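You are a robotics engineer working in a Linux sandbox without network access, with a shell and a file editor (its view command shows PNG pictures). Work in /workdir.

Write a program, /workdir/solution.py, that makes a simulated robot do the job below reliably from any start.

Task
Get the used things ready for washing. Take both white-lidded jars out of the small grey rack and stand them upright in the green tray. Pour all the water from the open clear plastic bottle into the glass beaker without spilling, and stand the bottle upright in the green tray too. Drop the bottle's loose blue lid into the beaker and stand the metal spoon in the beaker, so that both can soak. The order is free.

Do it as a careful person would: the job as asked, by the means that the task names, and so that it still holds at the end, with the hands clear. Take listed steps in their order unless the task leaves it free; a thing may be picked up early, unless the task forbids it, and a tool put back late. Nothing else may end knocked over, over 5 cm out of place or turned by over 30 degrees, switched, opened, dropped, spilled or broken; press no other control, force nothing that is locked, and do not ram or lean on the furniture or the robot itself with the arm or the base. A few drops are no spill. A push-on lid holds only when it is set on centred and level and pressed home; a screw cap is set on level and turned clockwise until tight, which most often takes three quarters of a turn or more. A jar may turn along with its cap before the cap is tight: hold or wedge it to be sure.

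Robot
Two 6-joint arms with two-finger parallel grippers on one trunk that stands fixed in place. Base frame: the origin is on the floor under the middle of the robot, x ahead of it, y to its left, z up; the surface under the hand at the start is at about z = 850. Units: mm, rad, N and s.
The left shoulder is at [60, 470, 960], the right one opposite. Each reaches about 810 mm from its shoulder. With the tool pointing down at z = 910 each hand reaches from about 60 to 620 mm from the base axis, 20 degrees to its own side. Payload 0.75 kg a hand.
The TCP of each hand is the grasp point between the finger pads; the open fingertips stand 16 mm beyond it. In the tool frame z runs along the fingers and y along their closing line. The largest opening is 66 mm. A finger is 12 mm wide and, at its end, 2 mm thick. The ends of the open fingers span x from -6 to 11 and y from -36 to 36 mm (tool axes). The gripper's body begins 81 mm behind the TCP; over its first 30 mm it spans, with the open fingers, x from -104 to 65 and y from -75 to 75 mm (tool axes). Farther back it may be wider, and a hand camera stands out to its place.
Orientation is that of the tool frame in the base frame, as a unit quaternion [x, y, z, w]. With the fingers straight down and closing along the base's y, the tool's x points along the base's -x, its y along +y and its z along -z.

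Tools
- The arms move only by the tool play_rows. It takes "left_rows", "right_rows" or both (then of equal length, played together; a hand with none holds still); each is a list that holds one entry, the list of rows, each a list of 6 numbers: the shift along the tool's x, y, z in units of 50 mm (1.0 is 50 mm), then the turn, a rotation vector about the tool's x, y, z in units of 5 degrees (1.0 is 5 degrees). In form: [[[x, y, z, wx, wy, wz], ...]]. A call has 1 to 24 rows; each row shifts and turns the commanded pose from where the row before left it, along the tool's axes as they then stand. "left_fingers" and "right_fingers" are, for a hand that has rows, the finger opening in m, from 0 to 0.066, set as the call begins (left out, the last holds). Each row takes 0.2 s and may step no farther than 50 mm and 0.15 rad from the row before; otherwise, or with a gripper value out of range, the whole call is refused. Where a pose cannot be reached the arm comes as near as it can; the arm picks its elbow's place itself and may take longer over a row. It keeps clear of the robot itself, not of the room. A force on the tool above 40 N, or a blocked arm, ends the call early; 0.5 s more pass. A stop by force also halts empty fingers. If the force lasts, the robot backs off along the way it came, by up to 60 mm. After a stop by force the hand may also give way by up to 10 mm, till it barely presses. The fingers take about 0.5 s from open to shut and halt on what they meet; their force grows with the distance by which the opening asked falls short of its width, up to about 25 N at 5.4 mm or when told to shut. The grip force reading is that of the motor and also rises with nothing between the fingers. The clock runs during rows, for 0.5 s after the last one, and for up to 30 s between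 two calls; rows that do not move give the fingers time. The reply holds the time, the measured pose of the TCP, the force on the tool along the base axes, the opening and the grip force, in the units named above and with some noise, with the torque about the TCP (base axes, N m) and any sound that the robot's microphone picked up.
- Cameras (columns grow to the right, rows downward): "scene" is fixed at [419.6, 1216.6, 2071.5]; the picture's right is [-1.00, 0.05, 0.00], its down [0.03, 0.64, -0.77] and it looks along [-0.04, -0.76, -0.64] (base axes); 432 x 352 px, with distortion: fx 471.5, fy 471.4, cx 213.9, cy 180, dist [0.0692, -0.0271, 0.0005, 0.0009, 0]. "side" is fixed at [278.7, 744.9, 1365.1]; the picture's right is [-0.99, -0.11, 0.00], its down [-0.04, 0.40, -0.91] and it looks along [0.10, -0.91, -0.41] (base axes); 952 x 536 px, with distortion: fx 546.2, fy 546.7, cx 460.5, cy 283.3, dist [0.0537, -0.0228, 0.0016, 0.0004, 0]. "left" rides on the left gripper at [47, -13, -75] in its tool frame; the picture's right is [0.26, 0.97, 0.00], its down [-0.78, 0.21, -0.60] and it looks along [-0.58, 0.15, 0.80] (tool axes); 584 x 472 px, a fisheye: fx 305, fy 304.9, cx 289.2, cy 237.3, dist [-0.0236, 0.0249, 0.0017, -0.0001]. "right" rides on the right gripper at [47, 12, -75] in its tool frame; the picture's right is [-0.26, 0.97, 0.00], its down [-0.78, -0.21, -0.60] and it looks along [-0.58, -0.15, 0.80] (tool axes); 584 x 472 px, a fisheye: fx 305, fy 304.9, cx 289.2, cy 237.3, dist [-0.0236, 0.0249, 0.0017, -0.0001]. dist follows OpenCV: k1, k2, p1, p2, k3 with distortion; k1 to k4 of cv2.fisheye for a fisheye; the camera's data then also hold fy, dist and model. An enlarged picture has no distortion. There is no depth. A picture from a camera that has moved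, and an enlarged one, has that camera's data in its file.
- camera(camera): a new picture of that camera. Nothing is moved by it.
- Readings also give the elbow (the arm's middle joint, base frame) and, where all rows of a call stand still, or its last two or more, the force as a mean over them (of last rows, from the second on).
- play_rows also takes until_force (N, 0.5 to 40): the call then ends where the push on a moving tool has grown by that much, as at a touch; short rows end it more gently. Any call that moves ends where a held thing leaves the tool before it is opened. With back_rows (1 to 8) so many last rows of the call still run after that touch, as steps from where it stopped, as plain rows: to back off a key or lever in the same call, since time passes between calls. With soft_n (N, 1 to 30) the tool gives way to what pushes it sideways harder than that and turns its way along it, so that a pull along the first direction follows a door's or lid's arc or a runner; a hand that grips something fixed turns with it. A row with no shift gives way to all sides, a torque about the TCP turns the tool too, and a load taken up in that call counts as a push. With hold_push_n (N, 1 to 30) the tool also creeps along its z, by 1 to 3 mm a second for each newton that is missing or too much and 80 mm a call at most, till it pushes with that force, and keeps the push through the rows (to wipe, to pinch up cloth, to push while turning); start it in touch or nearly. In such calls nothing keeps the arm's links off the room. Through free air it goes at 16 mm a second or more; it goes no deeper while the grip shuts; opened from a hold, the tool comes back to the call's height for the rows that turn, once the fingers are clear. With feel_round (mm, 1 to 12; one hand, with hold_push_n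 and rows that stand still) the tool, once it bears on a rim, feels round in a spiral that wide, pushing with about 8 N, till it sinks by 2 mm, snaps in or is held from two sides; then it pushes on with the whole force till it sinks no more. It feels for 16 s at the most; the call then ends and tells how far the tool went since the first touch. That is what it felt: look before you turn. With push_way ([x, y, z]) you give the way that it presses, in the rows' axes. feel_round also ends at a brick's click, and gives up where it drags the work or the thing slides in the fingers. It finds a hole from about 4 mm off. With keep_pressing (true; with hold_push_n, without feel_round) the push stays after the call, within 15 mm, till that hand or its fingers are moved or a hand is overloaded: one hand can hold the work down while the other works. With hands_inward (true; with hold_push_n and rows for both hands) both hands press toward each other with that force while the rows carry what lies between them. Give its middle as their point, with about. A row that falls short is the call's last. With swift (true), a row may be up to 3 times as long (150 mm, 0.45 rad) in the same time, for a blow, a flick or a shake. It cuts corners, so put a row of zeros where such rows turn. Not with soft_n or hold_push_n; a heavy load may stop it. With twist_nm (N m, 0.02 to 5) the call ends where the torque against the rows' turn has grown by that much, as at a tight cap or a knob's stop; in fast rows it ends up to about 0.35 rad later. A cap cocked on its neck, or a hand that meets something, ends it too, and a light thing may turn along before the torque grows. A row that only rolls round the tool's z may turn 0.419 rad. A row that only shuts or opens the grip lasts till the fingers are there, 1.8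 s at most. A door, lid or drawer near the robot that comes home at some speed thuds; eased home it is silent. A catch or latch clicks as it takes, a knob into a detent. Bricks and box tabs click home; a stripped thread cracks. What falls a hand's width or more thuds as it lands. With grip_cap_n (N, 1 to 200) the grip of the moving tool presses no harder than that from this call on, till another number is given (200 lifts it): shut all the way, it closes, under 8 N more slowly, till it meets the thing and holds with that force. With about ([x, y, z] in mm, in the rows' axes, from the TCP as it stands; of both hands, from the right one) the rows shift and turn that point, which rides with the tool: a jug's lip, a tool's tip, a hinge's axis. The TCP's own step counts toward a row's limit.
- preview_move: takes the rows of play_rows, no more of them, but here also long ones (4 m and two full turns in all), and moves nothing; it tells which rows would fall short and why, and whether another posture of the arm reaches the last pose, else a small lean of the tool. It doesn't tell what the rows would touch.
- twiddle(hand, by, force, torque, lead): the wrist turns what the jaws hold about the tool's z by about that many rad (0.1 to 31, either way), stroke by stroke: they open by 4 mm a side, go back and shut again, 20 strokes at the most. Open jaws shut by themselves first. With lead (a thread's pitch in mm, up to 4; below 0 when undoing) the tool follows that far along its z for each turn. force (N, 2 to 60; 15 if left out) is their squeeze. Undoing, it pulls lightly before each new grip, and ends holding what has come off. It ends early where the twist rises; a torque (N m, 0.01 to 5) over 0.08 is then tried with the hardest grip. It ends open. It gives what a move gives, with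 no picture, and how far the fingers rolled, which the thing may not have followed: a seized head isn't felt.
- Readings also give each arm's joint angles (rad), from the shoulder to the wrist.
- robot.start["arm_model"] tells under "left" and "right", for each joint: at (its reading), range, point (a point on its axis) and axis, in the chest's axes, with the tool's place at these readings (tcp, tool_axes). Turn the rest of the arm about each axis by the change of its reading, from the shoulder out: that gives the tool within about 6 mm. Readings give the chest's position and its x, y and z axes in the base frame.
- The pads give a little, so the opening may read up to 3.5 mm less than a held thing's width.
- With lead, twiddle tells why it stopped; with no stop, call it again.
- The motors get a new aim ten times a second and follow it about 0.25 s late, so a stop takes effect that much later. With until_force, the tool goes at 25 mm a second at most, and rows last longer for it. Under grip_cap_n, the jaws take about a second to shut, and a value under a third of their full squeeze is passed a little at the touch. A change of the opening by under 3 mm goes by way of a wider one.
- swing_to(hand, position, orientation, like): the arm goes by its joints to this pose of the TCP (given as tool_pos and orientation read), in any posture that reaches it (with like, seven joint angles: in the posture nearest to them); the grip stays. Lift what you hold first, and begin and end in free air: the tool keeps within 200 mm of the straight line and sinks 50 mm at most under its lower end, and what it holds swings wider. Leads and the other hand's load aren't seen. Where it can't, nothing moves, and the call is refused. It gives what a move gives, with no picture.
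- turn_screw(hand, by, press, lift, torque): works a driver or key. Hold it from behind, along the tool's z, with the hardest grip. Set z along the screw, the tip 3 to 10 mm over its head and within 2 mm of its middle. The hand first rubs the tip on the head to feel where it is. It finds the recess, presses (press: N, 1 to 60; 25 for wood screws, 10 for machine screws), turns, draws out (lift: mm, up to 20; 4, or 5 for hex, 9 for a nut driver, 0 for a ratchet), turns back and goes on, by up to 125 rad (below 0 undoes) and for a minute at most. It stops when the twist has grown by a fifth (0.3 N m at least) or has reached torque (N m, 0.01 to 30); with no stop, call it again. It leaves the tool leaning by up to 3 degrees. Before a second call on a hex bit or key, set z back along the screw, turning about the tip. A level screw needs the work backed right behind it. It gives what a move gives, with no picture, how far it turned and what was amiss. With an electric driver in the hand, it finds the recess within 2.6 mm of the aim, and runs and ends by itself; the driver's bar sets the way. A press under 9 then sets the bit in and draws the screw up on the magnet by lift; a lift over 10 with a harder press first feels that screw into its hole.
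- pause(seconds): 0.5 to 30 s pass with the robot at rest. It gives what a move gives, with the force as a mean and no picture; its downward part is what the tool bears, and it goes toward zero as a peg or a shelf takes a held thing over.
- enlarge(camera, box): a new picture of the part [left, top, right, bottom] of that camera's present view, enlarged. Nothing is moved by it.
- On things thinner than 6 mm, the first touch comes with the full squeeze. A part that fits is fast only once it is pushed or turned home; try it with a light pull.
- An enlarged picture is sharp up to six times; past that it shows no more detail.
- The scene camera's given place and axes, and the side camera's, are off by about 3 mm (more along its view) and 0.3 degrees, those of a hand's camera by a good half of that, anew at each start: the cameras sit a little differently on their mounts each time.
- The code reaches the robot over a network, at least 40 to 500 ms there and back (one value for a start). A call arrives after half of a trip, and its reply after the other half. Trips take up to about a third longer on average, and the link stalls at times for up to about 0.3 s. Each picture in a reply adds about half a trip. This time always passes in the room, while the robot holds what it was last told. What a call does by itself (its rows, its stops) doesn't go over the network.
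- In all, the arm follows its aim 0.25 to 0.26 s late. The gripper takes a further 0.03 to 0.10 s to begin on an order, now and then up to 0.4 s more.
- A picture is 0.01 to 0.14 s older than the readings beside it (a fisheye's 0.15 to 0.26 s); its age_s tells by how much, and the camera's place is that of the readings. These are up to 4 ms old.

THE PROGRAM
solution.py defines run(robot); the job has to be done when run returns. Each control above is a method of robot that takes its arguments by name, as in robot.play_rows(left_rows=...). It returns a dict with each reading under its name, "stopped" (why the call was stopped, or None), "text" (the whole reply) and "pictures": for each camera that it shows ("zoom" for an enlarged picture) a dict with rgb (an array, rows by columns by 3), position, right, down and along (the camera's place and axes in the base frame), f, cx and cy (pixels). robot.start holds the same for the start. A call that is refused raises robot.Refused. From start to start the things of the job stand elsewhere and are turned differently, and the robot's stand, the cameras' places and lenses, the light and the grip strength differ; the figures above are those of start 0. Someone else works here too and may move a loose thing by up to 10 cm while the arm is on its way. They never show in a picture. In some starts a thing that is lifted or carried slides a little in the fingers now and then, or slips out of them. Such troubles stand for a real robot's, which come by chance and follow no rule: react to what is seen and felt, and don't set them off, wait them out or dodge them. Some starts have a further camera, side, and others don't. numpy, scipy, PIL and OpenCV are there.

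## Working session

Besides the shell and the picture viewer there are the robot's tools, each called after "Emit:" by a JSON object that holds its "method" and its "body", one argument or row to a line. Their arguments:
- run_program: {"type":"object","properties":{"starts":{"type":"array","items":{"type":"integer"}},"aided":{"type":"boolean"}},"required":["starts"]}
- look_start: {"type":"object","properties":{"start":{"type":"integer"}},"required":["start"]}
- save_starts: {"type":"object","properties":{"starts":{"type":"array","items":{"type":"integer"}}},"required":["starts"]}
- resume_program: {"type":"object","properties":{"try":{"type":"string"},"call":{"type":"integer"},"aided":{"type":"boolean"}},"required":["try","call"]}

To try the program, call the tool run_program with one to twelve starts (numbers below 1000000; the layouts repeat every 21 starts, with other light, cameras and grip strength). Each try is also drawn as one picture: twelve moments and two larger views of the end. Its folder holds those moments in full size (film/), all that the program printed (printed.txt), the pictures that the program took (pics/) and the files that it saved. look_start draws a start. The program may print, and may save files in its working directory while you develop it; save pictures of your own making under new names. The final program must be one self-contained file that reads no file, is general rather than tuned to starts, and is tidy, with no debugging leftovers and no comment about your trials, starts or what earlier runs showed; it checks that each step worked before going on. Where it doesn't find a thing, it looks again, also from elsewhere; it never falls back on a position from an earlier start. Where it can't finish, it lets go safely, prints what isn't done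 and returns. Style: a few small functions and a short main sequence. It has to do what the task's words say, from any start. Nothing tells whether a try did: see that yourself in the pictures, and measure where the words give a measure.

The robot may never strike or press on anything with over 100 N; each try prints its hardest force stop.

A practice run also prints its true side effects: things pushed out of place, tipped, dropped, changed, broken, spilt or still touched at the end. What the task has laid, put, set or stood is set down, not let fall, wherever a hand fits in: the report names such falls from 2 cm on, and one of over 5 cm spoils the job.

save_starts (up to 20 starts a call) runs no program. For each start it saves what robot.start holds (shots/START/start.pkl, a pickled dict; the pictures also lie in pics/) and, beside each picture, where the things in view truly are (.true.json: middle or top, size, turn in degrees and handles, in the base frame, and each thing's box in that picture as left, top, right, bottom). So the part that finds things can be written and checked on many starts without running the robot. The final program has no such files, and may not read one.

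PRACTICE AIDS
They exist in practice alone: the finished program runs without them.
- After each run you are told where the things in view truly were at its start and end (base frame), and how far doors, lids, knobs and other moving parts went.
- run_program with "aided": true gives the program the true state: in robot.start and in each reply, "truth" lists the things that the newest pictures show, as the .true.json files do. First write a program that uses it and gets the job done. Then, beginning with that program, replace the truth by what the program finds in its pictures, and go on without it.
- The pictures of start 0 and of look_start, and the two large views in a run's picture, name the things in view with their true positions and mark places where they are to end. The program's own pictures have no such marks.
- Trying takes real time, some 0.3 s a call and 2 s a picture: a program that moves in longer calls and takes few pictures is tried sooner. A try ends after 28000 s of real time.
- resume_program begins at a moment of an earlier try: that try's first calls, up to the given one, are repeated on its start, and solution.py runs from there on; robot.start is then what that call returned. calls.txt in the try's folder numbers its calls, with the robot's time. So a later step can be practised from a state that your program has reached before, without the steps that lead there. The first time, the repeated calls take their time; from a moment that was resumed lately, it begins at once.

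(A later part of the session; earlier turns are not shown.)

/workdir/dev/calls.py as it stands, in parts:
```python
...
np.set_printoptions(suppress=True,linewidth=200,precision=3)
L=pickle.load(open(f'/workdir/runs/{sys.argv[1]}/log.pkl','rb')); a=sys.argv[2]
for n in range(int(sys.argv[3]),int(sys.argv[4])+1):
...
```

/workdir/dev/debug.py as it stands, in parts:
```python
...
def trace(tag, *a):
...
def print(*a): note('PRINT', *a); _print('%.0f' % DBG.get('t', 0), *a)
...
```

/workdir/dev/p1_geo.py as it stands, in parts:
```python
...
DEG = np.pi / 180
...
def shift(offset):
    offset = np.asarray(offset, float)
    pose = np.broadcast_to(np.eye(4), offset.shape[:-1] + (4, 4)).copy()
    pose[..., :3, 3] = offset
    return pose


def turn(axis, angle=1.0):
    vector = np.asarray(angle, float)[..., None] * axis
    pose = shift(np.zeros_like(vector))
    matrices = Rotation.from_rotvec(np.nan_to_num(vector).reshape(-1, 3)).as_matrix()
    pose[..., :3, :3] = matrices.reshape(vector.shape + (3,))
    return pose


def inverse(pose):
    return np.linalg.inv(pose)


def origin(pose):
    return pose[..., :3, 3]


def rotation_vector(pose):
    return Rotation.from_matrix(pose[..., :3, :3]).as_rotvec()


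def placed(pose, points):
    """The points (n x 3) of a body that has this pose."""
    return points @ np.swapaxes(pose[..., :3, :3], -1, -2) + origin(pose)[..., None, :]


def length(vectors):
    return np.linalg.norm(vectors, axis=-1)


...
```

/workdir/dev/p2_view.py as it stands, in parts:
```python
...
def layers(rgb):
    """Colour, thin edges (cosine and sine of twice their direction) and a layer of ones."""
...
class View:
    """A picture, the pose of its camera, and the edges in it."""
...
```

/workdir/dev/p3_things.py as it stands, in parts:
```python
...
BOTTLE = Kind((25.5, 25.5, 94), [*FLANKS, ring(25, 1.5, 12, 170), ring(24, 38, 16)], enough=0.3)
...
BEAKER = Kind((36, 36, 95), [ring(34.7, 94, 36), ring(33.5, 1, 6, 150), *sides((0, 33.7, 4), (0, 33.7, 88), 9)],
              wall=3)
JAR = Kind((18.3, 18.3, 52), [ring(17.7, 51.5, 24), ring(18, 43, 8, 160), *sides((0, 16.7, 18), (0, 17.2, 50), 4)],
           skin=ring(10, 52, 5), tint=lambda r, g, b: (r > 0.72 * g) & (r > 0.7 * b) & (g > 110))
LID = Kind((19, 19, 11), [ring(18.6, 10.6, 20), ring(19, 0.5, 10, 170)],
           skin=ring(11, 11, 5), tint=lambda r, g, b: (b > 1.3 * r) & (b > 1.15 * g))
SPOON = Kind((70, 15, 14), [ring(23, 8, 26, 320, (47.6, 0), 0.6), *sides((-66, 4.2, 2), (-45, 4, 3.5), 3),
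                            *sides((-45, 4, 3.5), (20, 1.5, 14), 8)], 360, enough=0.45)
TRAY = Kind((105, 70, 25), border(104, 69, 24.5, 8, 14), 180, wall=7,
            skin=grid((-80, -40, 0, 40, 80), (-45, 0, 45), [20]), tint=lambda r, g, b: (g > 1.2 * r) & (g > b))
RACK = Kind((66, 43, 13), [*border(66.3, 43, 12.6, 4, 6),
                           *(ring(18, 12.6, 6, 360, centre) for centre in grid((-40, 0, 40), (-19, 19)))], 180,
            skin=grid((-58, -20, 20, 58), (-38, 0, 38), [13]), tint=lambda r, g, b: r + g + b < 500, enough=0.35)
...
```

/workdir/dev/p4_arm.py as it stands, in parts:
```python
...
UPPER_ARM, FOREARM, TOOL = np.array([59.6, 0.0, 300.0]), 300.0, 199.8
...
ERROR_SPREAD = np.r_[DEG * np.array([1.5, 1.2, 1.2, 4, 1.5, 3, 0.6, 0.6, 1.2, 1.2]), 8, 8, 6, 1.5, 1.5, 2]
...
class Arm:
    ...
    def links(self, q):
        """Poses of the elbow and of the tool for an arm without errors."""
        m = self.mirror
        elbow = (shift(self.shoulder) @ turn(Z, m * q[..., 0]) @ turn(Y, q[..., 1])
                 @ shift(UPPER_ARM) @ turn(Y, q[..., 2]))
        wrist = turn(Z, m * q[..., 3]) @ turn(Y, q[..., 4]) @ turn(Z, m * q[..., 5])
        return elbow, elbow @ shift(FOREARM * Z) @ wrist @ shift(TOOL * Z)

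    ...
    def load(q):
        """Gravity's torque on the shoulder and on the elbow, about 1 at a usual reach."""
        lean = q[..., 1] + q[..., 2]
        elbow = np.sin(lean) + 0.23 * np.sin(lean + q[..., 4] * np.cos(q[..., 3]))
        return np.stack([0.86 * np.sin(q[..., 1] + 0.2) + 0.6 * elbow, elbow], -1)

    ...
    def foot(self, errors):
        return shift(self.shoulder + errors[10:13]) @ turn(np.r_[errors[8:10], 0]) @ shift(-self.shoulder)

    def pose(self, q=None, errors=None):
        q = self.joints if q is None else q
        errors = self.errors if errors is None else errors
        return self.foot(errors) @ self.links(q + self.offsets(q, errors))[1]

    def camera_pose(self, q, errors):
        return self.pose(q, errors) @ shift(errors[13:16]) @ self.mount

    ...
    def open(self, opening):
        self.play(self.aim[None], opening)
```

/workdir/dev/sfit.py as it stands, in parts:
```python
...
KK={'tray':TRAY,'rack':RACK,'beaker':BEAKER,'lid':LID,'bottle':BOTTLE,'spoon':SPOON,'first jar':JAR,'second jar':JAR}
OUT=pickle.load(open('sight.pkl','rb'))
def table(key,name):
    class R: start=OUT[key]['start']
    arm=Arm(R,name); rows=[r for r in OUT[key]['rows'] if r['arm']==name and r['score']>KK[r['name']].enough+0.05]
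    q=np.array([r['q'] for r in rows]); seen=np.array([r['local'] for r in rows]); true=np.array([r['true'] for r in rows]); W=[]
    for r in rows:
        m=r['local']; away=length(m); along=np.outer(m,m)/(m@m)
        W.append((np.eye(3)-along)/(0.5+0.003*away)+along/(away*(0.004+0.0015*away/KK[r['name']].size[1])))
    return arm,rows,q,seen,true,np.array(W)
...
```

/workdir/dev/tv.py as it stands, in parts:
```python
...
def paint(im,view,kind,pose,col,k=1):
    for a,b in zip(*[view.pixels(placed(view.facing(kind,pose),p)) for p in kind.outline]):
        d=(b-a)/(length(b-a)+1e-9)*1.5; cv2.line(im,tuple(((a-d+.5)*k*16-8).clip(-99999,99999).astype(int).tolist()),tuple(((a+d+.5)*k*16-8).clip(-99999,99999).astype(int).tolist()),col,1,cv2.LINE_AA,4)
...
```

```bash
cd /workdir/dev && cat > ard.py <<'EOF'
import sys,pickle,numpy as np
from sfit import *
from scipy.optimize import minimize
np.set_printoptions(precision=2)
NAMES=['q0','q1','q2','q3','q4','q5','sag1','sag2','ftx','fty','fx','fy','fz','cx','cy','cz','roll','crx','cry','crz','sag3','sag4','sag5','bl3','bl4','bl5']+['g%d'%i for i in range(6)]+['s%d'%i for i in range(6)]+['c%d'%i for i in range(6)]+['Lu','Lf','sagroll','fscale']
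UNIT=np.array([DEG]*10+[1]*6+[DEG]*(len(NAMES)-20)+[1,1,DEG,0.01])
def cam(arm,q,e):
    m=arm.mirror; q0=q; el,tool=arm.links(q0)
    # wrist loads
    A3=el@turn(Z,m*q[:,3]); d=tool[:,:3,2]; g=np.cross(d,-Z); t3=m*(g*el[:,:3,2]).sum(1); t4=(g*A3[:,:3,1]).sum(1); t5=m*(np.cross(tool[:,:3,0],-Z)*d).sum(1)
    ld=arm.load(q); dq=e[:6]+np.zeros_like(q); dq[:,1:3]+=ld*e[6:8]
    T=np.c_[t3,t4,t5]; dq[:,3:]+=T*e[20:23]+np.tanh(T/0.1)*e[23:26]
    mid=np.array([0,0.3,1.6,0,1.0,0]); dq+=(q-mid)*e[26:32]+np.sin(2*q)*e[32:38]+np.cos(2*q)*e[38:44]
    q=q+dq
    elbow=(shift(arm.shoulder)@turn(Z,m*q[:,0])@turn(Y,q[:,1])@turn(Z,m*(e[16]+e[46]*t3))@shift(UPPER_ARM+e[44]*Z)@turn(Y,q[:,2]))
    tool=elbow@shift((FOREARM+e[45])*Z)@turn(Z,m*q[:,3])@turn(Y,q[:,4])@turn(Z,m*q[:,5])@shift(TOOL*Z)
    return arm.foot(e)@tool@shift(e[13:16])@arm.mount@turn(e[17:20])
def build():
    D=[]
    for key in OUT:
      for name in('left','right'):
        arm,rows,q,seen,true,W=table(key,name)
        if len(rows)<12 or (key,name)==('010_start8','right'): continue
        def d(e):
            p=placed(inverse(cam(arm,q,e)),true[:,None])[:,0]; s=seen*np.array([1+e[47],1+e[47],1]); return ((p-s)[:,None]@W)[:,0]
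        def f(x): return np.r_[x*0.7,d(np.r_[x*ERROR_SPREAD,np.zeros(len(NAMES)-16)]).ravel()]
        x=least_squares(f,np.zeros(16),loss='soft_l1',f_scale=1.5).x; e=np.r_[x*ERROR_SPREAD,np.zeros(len(NAMES)-16)]
        r=d(e); ok=length(r)<3.5
        J=np.stack([(d(e+0.01*UNIT*v)-r)/0.01 for v in np.eye(len(NAMES))],-1)
        y=-(r-J@(e/UNIT))
        D.append(dict(key=key,name=name,J=J[ok],y=y[ok],look=np.array([r['n'] for r in rows])[ok],q=q[ok],u=(seen/length(seen)[:,None])[ok],kind=np.array([r['name'] for r in rows])[ok],away=length(seen)[ok]))
    pickle.dump(D,open('ard.pkl','wb'))
if __name__=='__main__':
    build(); D=pickle.load(open('ard.pkl','rb')); n=len(NAMES)
    # EM, diagonal prior + per-look joint noise + lateral/depth noise
    var=np.ones(n); mu=np.zeros(n); lv=np.ones(6)*0.02; nl=nd=1.0
    for it in range(150):
        S=np.zeros(n); M=np.zeros(n); SL=np.zeros(6); cl=0; a=b=c=0; ll=0
        for d in D:
            looks,idx=np.unique(d['look'],return_inverse=True); k=len(looks); m=len(idx)
            A=np.zeros((m,3,n+6*k)); A[:,:,:n]=d['J']
            for i in range(m): A[i,:,n+6*idx[i]:n+6*idx[i]+6]=d['J'][i,:,:6]
            P=d['u'][:,:,None]*d['u'][:,None,:]; Wn=P/np.sqrt(nd)+(np.eye(3)-P)/np.sqrt(nl)
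            Aw=(Wn@A).reshape(3*m,-1); yw=(Wn@d['y'][...,None]).ravel(); pv=np.r_[var,np.tile(lv,k)]
            C=np.linalg.inv(Aw.T@Aw+np.diag(1/pv)); x=C@Aw.T@yw; e2=x**2+np.diag(C)
            ll+=-0.5*(yw@yw-yw@Aw@x-np.linalg.slogdet(C)[1]+np.log(pv).sum()+m*(np.log(nd)+2*np.log(nl)))
            S+=e2[:n]; M+=x[:n]; SL+=e2[n:].reshape(k,6).sum(0); cl+=k
            r=d['y']-A@x; R=r[:,:,None]*r[:,None,:]+A@C@A.transpose(0,2,1); dd=(R*P).sum(); a+=dd; b+=np.trace(R,axis1=1,axis2=2).sum()-dd; c+=m
        var=S/len(D); lv=SL/cl; nd=a/c; nl=b/c/2
    print(ll); print(' '.join('%s %.2f(%.2f)'%(k,np.sqrt(v),m) for k,v,m in zip(NAMES,var,M/len(D)))); print('look',np.sqrt(lv),'lat',np.sqrt(nl),'dep',np.sqrt(nd))
EOF
time python3 ard.py
```

```text
-2567.67181115935
q0 0.88(0.09) q1 0.03(0.00) q2 0.18(0.01) q3 2.76(-0.31) q4 1.21(-0.37) q5 2.42(-0.10) sag1 0.02(0.00) sag2 0.12(-0.00) ftx 0.16(-0.00) fty 0.20(0.07) fx 4.59(-1.33) fy 2.30(0.35) fz 0.28(-0.00) cx 1.76(-0.57) cy 1.32(0.29) cz 2.11(-0.03) roll 0.16(-0.03) crx 0.19(-0.06) cry 0.16(0.04) crz 0.10(0.01) sag3 0.06(0.00) sag4 0.11(0.01) sag5 0.41(0.00) bl3 0.02(0.00) bl4 0.01(-0.00) bl5 0.05(0.00) g0 0.03(-0.00) g1 0.03(0.00) g2 0.02(0.00) g3 0.09(-0.01) g4 0.02(-0.00) g5 0.02(-0.00) s0 0.09(0.01) s1 0.02(0.00) s2 0.01(-0.00) s3 0.03(-0.00) s4 0.03(0.00) s5 0.02(0.00) c0 0.02(-0.00) c1 0.03(-0.00) c2 0.05(0.01) c3 0.06(-0.00) c4 0.02(0.00) c5 0.02(-0.00) Lu 0.27(-0.01) Lf 0.48(0.06) sagroll 0.07(-0.01) fscale 0.40(0.28)
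look [0.02 0.03 0.02 0.02 0.03 0.05] lat 0.6685884978080824 dep 0.909372037959675
real	0m17.379s
user	0m24.587s
sys	0m0.103s
```

```bash
cd /workdir/dev && cat > ard2.py <<'EOF'
import sys,pickle,numpy as np
from ard import *
D=pickle.load(open('ard.pkl','rb'))
use=sys.argv[1].split(); I=[NAMES.index(k) for k in use]; n=len(I)
Sg=np.eye(n); mu=np.zeros(n)
for it in range(400):
    XS=[]; CS=0; ll=0
    for d in D:
        sg=np.array([(-1 if d['name']=='right' and k in('fy','ftx') else 1) for k in use])
        P=d['u'][:,:,None]*d['u'][:,None,:]; Wn=P/0.92+(np.eye(3)-P)/0.72
        A=(Wn@(d['J'][:,:,I]*sg)).reshape(-1,n); y=(Wn@d['y'][...,None]).ravel()-A@mu
        C=np.linalg.inv(A.T@A+np.linalg.inv(Sg)); x=C@A.T@y; XS.append(x+mu); CS=CS+C
        ll+=-0.5*(y@y-y@A@x-np.linalg.slogdet(C)[1]+np.linalg.slogdet(Sg)[1])
    XS=np.array(XS); Sg=(XS.T@XS+CS)/len(D)
sd=np.sqrt(np.diag(Sg)); print(ll); print(dict(zip(use,sd.round(2)))); print(XS.mean(0))
for k,row in zip(use,Sg/sd/sd[:,None]): print('%5s'%k,' '.join('%5.2f'%v for v in row))
if len(sys.argv)>2:
  for d,x in zip(D,XS): print(d['key'],d['name'][0],x)
EOF
python3 ard2.py "q0 q1 q2 q3 q4 q5 fx fy fz ftx fty cx cy cz crx cry crz fscale"
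```

```text
-3484.5324523425456
{'q0': np.float64(0.87), 'q1': np.float64(0.46), 'q2': np.float64(0.28), 'q3': np.float64(2.77), 'q4': np.float64(1.18), 'q5': np.float64(1.81), 'fx': np.float64(4.65), 'fy': np.float64(2.43), 'fz': np.float64(1.56), 'ftx': np.float64(0.32), 'fty': np.float64(0.46), 'cx': np.float64(1.91), 'cy': np.float64(1.81), 'cz': np.float64(2.04), 'crx': np.float64(0.22), 'cry': np.float64(1.09), 'crz': np.float64(1.32), 'fscale': np.float64(0.4)}
[ 0.07 -0.09  0.02 -0.32 -0.37 -0.08 -1.29 -0.39  0.04  0.03  0.16 -0.43 -0.22  0.04 -0.12  0.41 -0.46  0.3 ]
   q0  1.00 -0.53 -0.05 -1.00  0.04  0.03  0.01 -0.94  0.49  0.77  0.63  0.06  0.08  0.46 -0.24 -0.05  0.05  0.04
   q1 -0.53  1.00 -0.29  0.54  0.20  0.40  0.11  0.60 -0.25 -0.71 -0.90 -0.13  0.39 -0.40  0.32 -0.11  0.14 -0.28
   q2 -0.05 -0.29  1.00  0.06  0.11 -0.32  0.36  0.05  0.29  0.13 -0.00  0.19 -0.37 -0.30 -0.32  0.19 -0.20  0.34
   q3 -1.00  0.54  0.06  1.00 -0.03  0.02  0.01  0.96 -0.47 -0.76 -0.65 -0.06 -0.12 -0.47  0.26  0.06 -0.05 -0.07
   q4  0.04  0.20  0.11 -0.03  1.00 -0.08  0.96  0.00  0.27 -0.02 -0.17  0.09  0.08 -0.13  0.29 -0.14  0.15 -0.16
   q5  0.03  0.40 -0.32  0.02 -0.08  1.00 -0.15  0.20 -0.00 -0.16 -0.23 -0.63  0.04  0.24  0.04  0.08 -0.01 -0.08
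   fx  0.01  0.11  0.36  0.01  0.96 -0.15  1.00  0.03  0.33  0.01 -0.16  0.13 -0.04 -0.21  0.18 -0.09  0.10 -0.06
   fy -0.94  0.60  0.05  0.96  0.00  0.20  0.03  1.00 -0.40 -0.78 -0.69 -0.11 -0.17 -0.42  0.33  0.14 -0.13 -0.12
   fz  0.49 -0.25  0.29 -0.47  0.27 -0.00  0.33 -0.40  1.00  0.35  0.36  0.39 -0.29  0.05 -0.20  0.29 -0.32  0.09
  ftx  0.77 -0.71  0.13 -0.76 -0.02 -0.16  0.01 -0.78  0.35  1.00  0.63  0.06 -0.16  0.60 -0.44 -0.16  0.17  0.19
  fty  0.63 -0.90 -0.00 -0.65 -0.17 -0.23 -0.16 -0.69  0.36  0.63  1.00  0.03 -0.27  0.46 -0.32  0.21 -0.24  0.37
   cx  0.06 -0.13  0.19 -0.06  0.09 -0.63  0.13 -0.11  0.39  0.06  0.03  1.00 -0.08 -0.42  0.14 -0.13  0.05 -0.29
   cy  0.08  0.39 -0.37 -0.12  0.08  0.04 -0.04 -0.17 -0.29 -0.16 -0.27 -0.08  1.00  0.10  0.05 -0.70  0.69 -0.21
   cz  0.46 -0.40 -0.30 -0.47 -0.13  0.24 -0.21 -0.42  0.05  0.60  0.46 -0.42  0.10  1.00 -0.30 -0.21  0.20  0.07
  crx -0.24  0.32 -0.32  0.26  0.29  0.04  0.18  0.33 -0.20 -0.44 -0.32  0.14  0.05 -0.30  1.00  0.06 -0.08 -0.77
  cry -0.05 -0.11  0.19  0.06 -0.14  0.08 -0.09  0.14  0.29 -0.16  0.21 -0.13 -0.70 -0.21  0.06  1.00 -0.99  0.33
  crz  0.05  0.14 -0.20 -0.05  0.15 -0.01  0.10 -0.13 -0.32  0.17 -0.24  0.05  0.69  0.20 -0.08 -0.99  1.00 -0.30
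fscale  0.04 -0.28  0.34 -0.07 -0.16 -0.08 -0.06 -0.12  0.09  0.19  0.37 -0.29 -0.21  0.07 -0.77  0.33 -0.30  1.00
```

```bash
cd /workdir/dev && cat > replay0.py <<'EOF'
# events and scene marks per run -> ev.pkl
import pickle,glob,numpy as np
from sfit import *
EV={}
for key in OUT:
    L=pickle.load(open(f'/workdir/runs/{key}/log.pkl','rb')); marks={}; ev=[]
    for e in L['events']:
        if e[0]=='  seek' and e[2] not in marks and e[3]>KK[e[2]].enough+0.05 and e[5][2,3]>1800:
            ray=origin(e[4]-e[5])+KK[e[2]].middle; fl=854 if 'jar' in e[2] else 850
            marks[e[2]]=origin(e[4])+ray*(fl-e[4][2,3])/ray[2]+KK[e[2]].middle
        if e[0] in('reach','stand','pour','dip','drop'): ev.append((e[1],e[0],e[2],e[3],np.delete(L['calls'][e[1]-1][2][e[3]+'_joint angles'],2)))
    EV[key]=marks,ev
pickle.dump(EV,open('ev.pkl','wb'))
EOF
python3 replay0.py; cat > replay.py <<'EOF'
import pickle,numpy as np,sys
from sfit import *
EV=pickle.load(open('ev.pkl','rb'))
def prior(kind,side):
    if kind=='A': return np.diag(ERROR_SPREAD)
    if kind=='B': return np.diag(np.r_[DEG*np.array([1,0.2,0.25,3,1.3,2.5,0,0,0,0]),5,2.5,1,1.8,1.8,1.8])
    M=np.diag(np.r_[DEG*np.array([0.15,0.2,0.25,3,1.3,2.5,0,0,0,0]),1.5,1.5,1,1.8,1.8,1.8])
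    if kind=='D': M[1,1]=M[2,2]=0.1*DEG; M[12,12]=0.5
    if kind=='T': M[8,8]=M[9,9]=0.2*DEG; M[1,1]=0.05*DEG; M[12,12]=0.5
    M[0,3]=-0.31*3*DEG; M[11,3]=side*0.85*3; M[10,4]=3.8*1.3
    return M
res={}; scene=[]
for key in OUT:
    if key=='010_start8': continue
    marks,ev=EV[key]; names=list(marks); M0=np.array([marks[n] for n in names]); T={}; tabs={}
    for a in('left','right'):
        tabs[a]=table(key,a)
        for r in tabs[a][1]:
            if r['name'] in marks and length(r['true']-marks[r['name']])<20: T.setdefault(r['name'],r['true'])
    scene.append([marks[n][:2]-T[n][:2] for n in T])
    best={}
    for a,side in(('left',1),('right',-1)):
        arm,rows,q,seen,true,W=tabs[a]
        if len(rows)<12: continue
        P=prior('T',side); best[a]=P@least_squares(lambda x:np.r_[x,((placed(inverse(arm.camera_pose(q,P@x)),true[:,None])[:,0]-seen)[:,None]@W).ravel()],np.zeros(16),loss='soft_l1',f_scale=1.5).x
    for kind in sys.argv[1:]:
        Ps={'left':prior(kind,1),'right':prior(kind,-1)}; x=np.zeros(34+2*len(names)); com=0 if kind=='A' else 8; done=set()
        for n,tag,thing,a,qq in ev:
            tgt=thing if tag=='reach' else 'tray' if tag=='stand' else 'beaker'
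            if a not in best or tgt not in T or (tag,thing) in done: continue
            done.add((tag,thing)); sel={}
            for b in tabs:
                rows=tabs[b][1]; ok=[i for i,r in enumerate(rows) if r['n']<n and r['name'] in T and length(r['true']-T[r['name']])<1.5]
                if ok: sel[b]=(tabs[b][2][ok],tabs[b][3][ok],tabs[b][5][ok],np.array([names.index(rows[i]['name']) for i in ok]))
            def pl(x): return M0+np.c_[x[34:].reshape(-1,2)*1.5+x[32:34]*com,np.zeros(len(names))]
            def f(x):
                out=[x]; p=pl(x)
                for b,(q,seen,W,mk) in sel.items():
                    e=Ps[b]@(x[:16] if b=='left' else x[16:32]); out.append(((placed(inverse(tabs[b][0].camera_pose(q,e)),p[mk,None])[:,0]-seen)[:,None]@W).ravel())
                return np.concatenate(out)
            x=least_squares(f,x,loss='soft_l1',f_scale=1.5,ftol=1e-3,max_nfev=15).x
            arm=tabs[a][0]; e=Ps[a]@(x[:16] if a=='left' else x[16:32]); A,B=arm.pose(qq,e),arm.pose(qq,best[a])
            err=(origin(A)-pl(x)[names.index(tgt)])-(origin(B)-T[tgt])
            res.setdefault(kind,[]).append((length(err[:2]),abs(err[2]),length(rotation_vector(A@inverse(B)))/DEG,key,tag,thing))
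for k,v in res.items():
    a=np.array([r[:3] for r in v]); print(k,len(a),'median',np.median(a,0),'90%',np.percentile(a,90,0),'max',a.max(0)); print('   ',[(round(r[0],1),round(r[1],1),*r[3:]) for r in sorted(v,key=lambda r:-np.hypot(*r[:2]))[:4]])
print('scene offset rms',np.sqrt(np.mean([np.mean(s,0)**2 for s in scene],0)),'mean',np.mean([np.mean(s,0) for s in scene],0),'rest',np.sqrt(np.mean([np.var(s,0) for s in scene],0)))
EOF
export OMP_NUM_THREADS=1; (python3 replay.py A B > a.txt & python3 replay.py C T > b.txt; wait); cat a.txt b.txt | sed 's/np.float64//g'
```

```text
A 107 median [1.2 0.9 0.4] 90% [3.  2.3 0.7] max [5.9 5.  1.4]
    [((5.9), (1.6), '010_start9', 'dip', 'spoon'), ((5.1), (2.1), '011_start20', 'reach', 'bottle'), ((1.1), (5.0), '008_start0', 'stand', 'bottle'), ((2.9), (4.1), '011_start20', 'stand', 'second jar')]
B 107 median [1.2 0.7 0.3] 90% [2.8 1.7 0.5] max [4.5 3.3 0.8]
    [((4.5), (1.9), '010_start9', 'dip', 'spoon'), ((4.2), (0.7), '010_start11', 'stand', 'bottle'), ((2.7), (3.3), '011_start13', 'stand', 'bottle'), ((3.9), (1.5), '011_start13', 'reach', 'bottle')]
C 107 median [1.2 0.7 0.3] 90% [2.5 1.8 0.4] max [4.4 3.6 0.7]
    [((4.4), (2.8), '010_start9', 'dip', 'spoon'), ((3.1), (3.6), '011_start13', 'stand', 'bottle'), ((3.5), (1.7), '011_start13', 'reach', 'bottle'), ((2.9), (1.4), '009_start3', 'stand', 'first jar')]
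T 107 median [1.1 0.8 0.2] 90% [2.4 1.7 0.4] max [4.2 3.5 0.7]
    [((4.2), (2.8), '010_start9', 'dip', 'spoon'), ((3.0), (3.5), '011_start13', 'stand', 'bottle'), ((3.5), (1.9), '011_start13', 'reach', 'bottle'), ((2.8), (1.5), '011_start13', 'stand', 'second jar')]
numpy/_core/fromnumeric.py:3860: RuntimeWarning: Mean of empty slice.
  return _methods._mean(a, axis=axis, dtype=dtype,
numpy/_core/_methods.py:144: RuntimeWarning: invalid value encountered in scalar divide
  ret = ret.dtype.type(ret / rcount)
Traceback (most recent call last):
  File "/workdir/dev/replay.py", line 47, in <module>
    print('scene offset rms',np.sqrt(np.mean([np.mean(s,0)**2 for s in scene],0)),'mean',np.mean([np.mean(s,0) for s in scene],0),'rest',np.sqrt(np.mean([np.var(s,0) for s in scene],0)))
                                     ~~~~~~~^^^^^^^^^^^^^^^^^^^^^^^^^^^^^^^^^^^^
ValueError: setting an array element with a sequence. The requested array has an inhomogeneous shape after 1 dimensions. The detected shape was (24,) + inhomogeneous part.
numpy/_core/fromnumeric.py:3860: RuntimeWarning: Mean of empty slice.
  return _methods._mean(a, axis=axis, dtype=dtype,
numpy/_core/_methods.py:144: RuntimeWarning: invalid value encountered in scalar divide
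  ret = ret.dtype.type(ret / rcount)
Traceback (most recent call last):
  File "/workdir/dev/replay.py", line 47, in <module>
    print('scene offset rms',np.sqrt(np.mean([np.mean(s,0)**2 for s in scene],0)),'mean',np.mean([np.mean(s,0) for s in scene],0),'rest',np.sqrt(np.mean([np.var(s,0) for s in scene],0)))
                                     ~~~~~~~^^^^^^^^^^^^^^^^^^^^^^^^^^^^^^^^^^^^
ValueError: setting an array element with a sequence. The requested array has an inhomogeneous shape after 1 dimensions. The detected shape was (24,) + inhomogeneous part.
```

```bash
cd /workdir/dev && sed -i "s/ and e\[5\]\[2,3\]>1800//" replay0.py && sed -i 's/^print(.scene offset.*/scene=[np.array(s) for s in scene if len(s)]; print("scene offsets",np.array([s.mean(0) for s in scene]).T,"rest",np.sqrt(np.mean([np.var(s,0) for s in scene],0)))/' replay.py && python3 replay0.py && export OMP_NUM_THREADS=1; (python3 replay.py A B > a.txt & python3 replay.py C D T > b.txt; wait); cat a.txt b.txt | sed 's/np.float64//g'
```

```text
A 228 median [1.4 1.  0.4] 90% [3.4 3.3 0.8] max [10.3 14.5  3.7]
    [((4.0), (14.5), '011_start15', 'stand', 'bottle'), ((3.8), (12.9), '011_start15', 'stand', 'first jar'), ((10.3), (2.2), '009_start2', 'stand', 'bottle'), ((3.0), (9.7), '011_start15', 'stand', 'second jar')]
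B 228 median [1.3 0.8 0.3] 90% [3.  2.3 0.6] max [8.1 8.1 1.3]
    [((6.6), (8.1), '011_start15', 'stand', 'bottle'), ((6.2), (5.3), '011_start15', 'reach', 'bottle'), ((8.1), (0.3), '009_start2', 'stand', 'bottle'), ((4.2), (6.5), '011_start15', 'stand', 'first jar')]
scene offsets [[ -1.9   5.9  -5.9   5.8  -3.8  -3.    0.6  -3.8   5.4   1.3   5.   -1.9   0.6   4.    4.1   6.1   3.5   0.7  -8.7  -1.3  -2.3   2.   -4.6  -8. ]
 [ -9.    0.1   9.5 -13.9  -0.5  -6.1   1.8  -0.5   7.3   3.3   2.1   0.1   3.6   0.3   0.8   8.6   9.5   1.7  -1.1  -8.9  -4.4   5.8   6.9  -0.2]] rest [0.8 1.4]
C 228 median [1.3 0.7 0.2] 90% [2.7 2.2 0.5] max [5.6 8.3 1.1]
    [((5.6), (8.3), '011_start15', 'stand', 'bottle'), ((3.7), (6.7), '011_start15', 'stand', 'first jar'), ((4.4), (6.1), '011_start15', 'reach', 'bottle'), ((3.5), (5.7), '011_start15', 'stand', 'second jar')]
D 228 median [1.3 0.7 0.2] 90% [2.8 1.8 0.5] max [5.2 5.3 0.9]
    [((5.2), (5.3), '011_start15', 'stand', 'bottle'), ((3.5), (4.4), '011_start15', 'stand', 'first jar'), ((4.3), (3.5), '010_start9', 'dip', 'spoon'), ((4.5), (2.6), '011_start15', 'reach', 'bottle')]
T 228 median [1.2 0.7 0.2] 90% [2.7 1.9 0.4] max [ 5.7 12.4  1.7]
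    [((5.7), (12.4), '011_start15', 'stand', 'bottle'), ((2.8), (9.5), '011_start15', 'stand', 'first jar'), ((5.1), (6.5), '011_start15', 'reach', 'bottle'), ((2.9), (7.0), '011_start15', 'stand', 'second jar')]
scene offsets [[ -1.9   5.9  -5.9   5.8  -3.8  -3.    0.6  -3.8   5.4   1.3   5.   -1.9   0.6   4.    4.1   6.1   3.5   0.7  -8.7  -1.3  -2.3   2.   -4.6  -8. ]
 [ -9.    0.1   9.5 -13.9  -0.5  -6.1   1.8  -0.5   7.3   3.3   2.1   0.1   3.6   0.3   0.8   8.6   9.5   1.7  -1.1  -8.9  -4.4   5.8   6.9  -0.2]] rest [0.8 1.4]
```

```bash
cd /workdir/dev && cat > r15.py <<'EOF'
from sfit import *
import sys
key,name=sys.argv[1:3]
arm,rows,q,seen,true,W=table(key,name); side=1 if name=='left' else -1
M=np.diag(np.r_[DEG*np.array([0.15,0.1,0.1,3,1.3,2.5,0,0,0,0]),1.5,1.5,0.5,1.8,1.8,1.8]); M[0,3]=-0.31*3*DEG; M[11,3]=side*0.85*3; M[10,4]=3.8*1.3
def d(x): return placed(inverse(arm.camera_pose(q,M@x)),true[:,None])[:,0]-seen
x=least_squares(lambda x:np.r_[x,(d(x)[:,None]@W).ravel()],np.zeros(16),loss='soft_l1',f_scale=1.5).x; print(x)
D=d(x); C=arm.camera_pose(q,M@x)
for r,dd,s,c in zip(rows,D,seen,C):
    u=s/length(s); print(r['n'],'%-10s'%r['name'],'%.2f'%r['score'],'dir',s[:2]/s[2],'d%.0f'%length(s),'lat',(dd-(dd@u)*u)[:2],'dep %.1f'%(dd@u),'world',c[:3,:3]@dd)
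print({k:v for k,v in OUT[key]['start']['pictures'][name].items() if k in('f','fy','cx','cy','dist')})
for k in list(OUT)[::4]: print({k:v for k,v in OUT[k]['start']['pictures'][name].items() if k in('f','fy','cx','cy','dist')})
EOF
python3 r15.py 011_start15 left | sed 's/  */ /g'
```

```text
[-1.2 -0.1 -0.3 -0.7 -0.4 0.6 -0. -0. -0. 0. 0.1 0.1 -0.2 -0.8 0.1 0.4]
15 tray 0.76 dir [-0.1 0.2] d448 lat [-0.4 16. ] dep -14.2 world [-1.9 1.6 21.6]
15 rack 0.46 dir [ 0. -0.2] d267 lat [-0.4 -0.7] dep 11.8 world [ 4.8 -1.9 -10.7]
15 lid 0.83 dir [-0.5 -0.5] d288 lat [-0.1 -0.1] dep -0.1 world [-0.1 0. 0.1]
15 first jar 0.68 dir [-0.2 -0.2] d241 lat [-0.4 0.9] dep 5.2 world [ 2.8 -2.3 -3.8]
15 second jar 0.72 dir [ 0.2 -0.3] d226 lat [-0.3 0.6] dep 7.4 world [ 3.9 -0.4 -6.3]
18 lid 0.83 dir [ 0. -0.5] d300 lat [-0.8 0.5] dep -4.3 world [-2.2 -0.7 3.8]
18 first jar 0.52 dir [ 0.2 -0.1] d319 lat [-0. 1.2] dep 9.9 world [ 8.6 1.6 -4.7]
18 spoon 0.59 dir [-0.9 -0.5] d437 lat [-1.4 1. ] dep -21.4 world [-10.9 12.8 13.4]
24 tray 0.69 dir [ 1. -0.4] d329 lat [10. 11.] dep -15.4 world [-4.6 5.9 20.9]
24 bottle 0.35 dir [-0. -0.2] d296 lat [-0.9 3. ] dep -25.3 world [-12.7 11.5 18.9]
34 beaker 0.55 dir [-0.5 -0.4] d302 lat [0.4 0.5] dep -9.8 world [2.1 7.3 6.1]
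34 lid 0.65 dir [-1. -1.2] d358 lat [-0.9 -0.3] dep -20.3 world [ 8.1 11.2 14.9]
37 spoon 0.52 dir [-0.6 -0.8] d384 lat [1.3 0.7] dep -28.9 world [ 8. 24.9 12.3]
52 rack 0.51 dir [ 0.1 -0.6] d305 lat [-0.2 0.4] dep 4.4 world [ 1. -0. -4.3]
52 beaker 0.60 dir [-0.5 -0.4] d287 lat [0.9 0.6] dep -0.2 world [1. 0.9 0. ]
52 first jar 0.70 dir [-0.1 -0.7] d265 lat [-0.2 0.6] dep 5.2 world [ 1.1 -0.8 -5.1]
52 second jar 0.61 dir [ 0.3 -0.7] d269 lat [-0. 0.1] dep 6.0 world [ 0.6 1.2 -5.9]
55 tray 0.71 dir [-0.5 -0.5] d392 lat [-7.8 10.4] dep -17.8 world [-3.6 3.2 21.5]
65 tray 0.72 dir [-0.5 -0.4] d387 lat [-7.9 10.6] dep -18.1 world [-3.8 3.3 21.9]
79 tray 0.55 dir [ 0.1 -0.5] d276 lat [14.7 0.2] dep -32.2 world [-8. 24.2 24.5]
79 bottle 0.46 dir [-0.1 -0.3] d261 lat [-1.9 -1.4] dep 0.2 world [-1.9 -1.2 -0.9]
82 tray 0.55 dir [-0.6 -0.3] d349 lat [0.8 1. ] dep 9.4 world [ 9.2 1.4 -1.9]
82 beaker 0.47 dir [-0.8 -0.5] d173 lat [-2.4 3. ] dep 5.1 world [ 5.7 -2.3 1.7]
82 first jar 0.57 dir [ 0. -0.4] d172 lat [-0.5 -0.1] dep 1.8 world [ 1.6 0.4 -0.8]
82 second jar 0.48 dir [ 0.3 -0.2] d219 lat [0.4 0.1] dep 3.3 world [ 1.7 2.7 -1.1]
90 tray 0.65 dir [-0.5 -0.4] d358 lat [-1.8 -0.8] dep 11.6 world [ 8. -4.4 -7.5]
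90 rack 0.45 dir [ 0.1 -0.9] d265 lat [ 1.4 -0.9] dep 2.6 world [-0.9 1.1 -2.9]
90 second jar 0.69 dir [ 0.4 -0.8] d233 lat [0.4 0.2] dep 4.6 world [ 1.1 2.1 -4. ]
90 bottle 0.46 dir [-0.8 -0.4] d384 lat [-0.3 1.3] dep -3.4 world [-1.6 1.5 3. ]
105 tray 0.52 dir [-0.2 -0.5] d151 lat [ 2.5 -4.1] dep 2.3 world [-0.6 1.1 -5.5]
105 bottle 0.49 dir [-0.7 -0.5] d170 lat [-1.4 0.6] dep -1.5 world [-1.5 -0.7 1.5]
108 tray 0.68 dir [-0.6 -0.6] d303 lat [ 2.5 -1.4] dep 1.5 world [-0.7 1.5 -2.8]
108 first jar 0.64 dir [-0.5 -0.4] d283 lat [ 0.4 -0.9] dep 15.6 world [ 9.2 -3.4 -12.2]
108 bottle 0.58 dir [-1. -0.7] d314 lat [ 0.5 -1.1] dep 4.5 world [ 1.3 -2.2 -3.9]
111 rack 0.57 dir [-0.2 -0.4] d215 lat [ 1.1 -1.1] dep 3.6 world [ 1.3 0.2 -3.7]
111 first jar 0.53 dir [-0.4 0.1] d392 lat [0.5 0.8] dep 11.5 world [10.5 -3.4 -3.3]
111 second jar 0.67 dir [ 0. -0.4] d171 lat [0.2 0.5] dep 1.6 world [ 1.4 0.1 -0.9]
119 tray 0.63 dir [-0.5 -0.4] d364 lat [ 0.6 -2.3] dep 9.6 world [ 4. -4.5 -7.9]
119 first jar 0.59 dir [-0.4 -0.3] d352 lat [-0.2 -0.1] dep 17.5 world [ 11.9 -7.9 -10.1]
119 bottle 0.56 dir [-0.8 -0.4] d399 lat [ 0. -0.5] dep 3.7 world [ 1.7 -2.4 -2.4]
122 tray 0.56 dir [-0.2 -0.3] d149 lat [ 1.1 -4. ] dep 1.7 world [-1.8 -0.1 -4.2]
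122 bottle 0.48 dir [-0.8 -0.3] d165 lat [-0.5 0.2] dep -3.7 world [-2.5 1.2 2.4]
134 tray 0.71 dir [-0.1 -0.4] d211 lat [ 0.4 -0.5] dep 1.5 world [ 0.6 0.2 -1.5]
134 first jar 0.62 dir [-0.1 -0.1] d216 lat [ 0. -0.2] dep 3.2 world [ 2.5 0.2 -2.1]
134 second jar 0.67 dir [-0. -0.4] d172 lat [-0.4 -0.1] dep 1.3 world [ 0.8 -0.3 -1. ]
137 rack 0.66 dir [ 0.6 -0.1] d241 lat [-0.4 -1.4] dep 0.3 world [-0.7 -0. -1.3]
137 beaker 0.50 dir [-0. 0.3] d231 lat [-2.3 -0.2] dep 0.0 world [-0.9 -2.1 -0. ]
137 lid 0.83 dir [ 0. -0.4] d181 lat [-1.6 -0.3] dep -2.0 world [-1.7 -1. 1.6]
146 rack 0.78 dir [ 0.1 -0.7] d280 lat [ 0.9 -0.8] dep 3.5 world [ 1. 0.6 -3.6]
146 beaker 0.55 dir [-0.5 -0.4] d305 lat [ 0.7 -0. ] dep -4.7 world [-2. 3.4 2.7]
149 beaker 0.53 dir [ 0. -0.5] d163 lat [ 0. -1.] dep 1.9 world [-0.1 0. -2.2]
149 spoon 0.57 dir [-1.1 -0.7] d351 lat [ 0.2 -0.2] dep -24.2 world [ 1.9 18.5 15.5]
159 tray 0.66 dir [ 0.2 -0. ] d400 lat [-5.2 -1. ] dep 24.2 world [ 16.6 -7.8 -16.6]
159 rack 0.75 dir [ 0.5 -0.7] d315 lat [ 0.3 -1. ] dep 4.1 world [ 0.7 1.4 -4. ]
159 beaker 0.66 dir [-0.1 -0.3] d285 lat [1.3 0.1] dep -4.6 world [-1.6 2.6 3.7]
159 second jar 0.58 dir [ 0.2 -0.1] d395 lat [1.9 0.2] dep -12.1 world [-8.6 2.9 8.1]
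159 bottle 0.47 dir [0.1 0. ] d434 lat [0.9 1.8] dep -4.7 world [-2.2 1.9 4.2]
159 spoon 0.51 dir [-0.8 -0.5] d445 lat [0.3 1.4] dep -20.2 world [-0.8 14.3 14.3]
{'f': 305.0, 'cx': 289.2, 'cy': 237.3, 'fy': 304.9, 'dist': array([-0., 0., 0., -0.])}
{'f': 305.0, 'cx': 289.2, 'cy': 237.3, 'fy': 304.9, 'dist': array([-0., 0., 0., -0.])}
{'f': 305.0, 'cx': 289.2, 'cy': 237.3, 'fy': 304.9, 'dist': array([-0., 0., 0., -0.])}
{'f': 305.0, 'cx': 289.2, 'cy': 237.3, 'fy': 304.9, 'dist': array([-0., 0., 0., -0.])}
{'f': 305.0, 'cx': 289.2, 'cy': 237.3, 'fy': 304.9, 'dist': array([-0., 0., 0., -0.])}
{'f': 305.0, 'cx': 289.2, 'cy': 237.3, 'fy': 304.9, 'dist': array([-0., 0., 0., -0.])}
{'f': 305.0, 'cx': 289.2, 'cy': 237.3, 'fy': 304.9, 'dist': array([-0., 0., 0., -0.])}
{'f': 305.0, 'cx': 289.2, 'cy': 237.3, 'fy': 304.9, 'dist': array([-0., 0., 0., -0.])}
```

```bash
cd /workdir/dev && cat > look1.py <<'EOF'
# look1.py RUN CALL... : hand pictures with the fitted outlines (red) and the map's (cyan)
import sys,pickle,cv2,numpy as np
from tv import *
KK={'tray':TRAY,'rack':RACK,'beaker':BEAKER,'lid':LID,'bottle':BOTTLE,'spoon':SPOON,'first jar':JAR,'second jar':JAR}
L=pickle.load(open(f'/workdir/runs/{sys.argv[1]}/log.pkl','rb')); ims=[]; k=1.5
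for n in map(int,sys.argv[2:]):
    cam=list(L['calls'][n-1][2]['pictures'].values())[0]; v=View(cam,layers(cam['rgb']))
    im=cv2.resize(np.ascontiguousarray(cam['rgb'][...,::-1]),None,fx=k,fy=k,interpolation=cv2.INTER_CUBIC)
    last={e[2]:e for e in L['events'] if e[0] in('  see','  seek') and e[1]==n}
    for e in last.values(): v.frame=e[5]; paint(im,v,KK[e[2]],e[4],(0,0,255),k)
    im=np.ascontiguousarray(im[::-1,::-1]); cv2.putText(im,'%d '%n+' '.join('%s %.2f'%(e[2][:4],e[3]) for e in last.values()),(3,14),0,0.5,(0,255,255),1); ims.append(im)
if len(ims)>1 and len(ims)%2: ims.append(ims[0]*0)
cv2.imwrite('out.png',np.vstack([np.hstack(ims[i:i+2]) for i in range(0,len(ims),2)]))
EOF
python3 look1.py 011_start15 15 55 21 24
```

```text
(no output)
```

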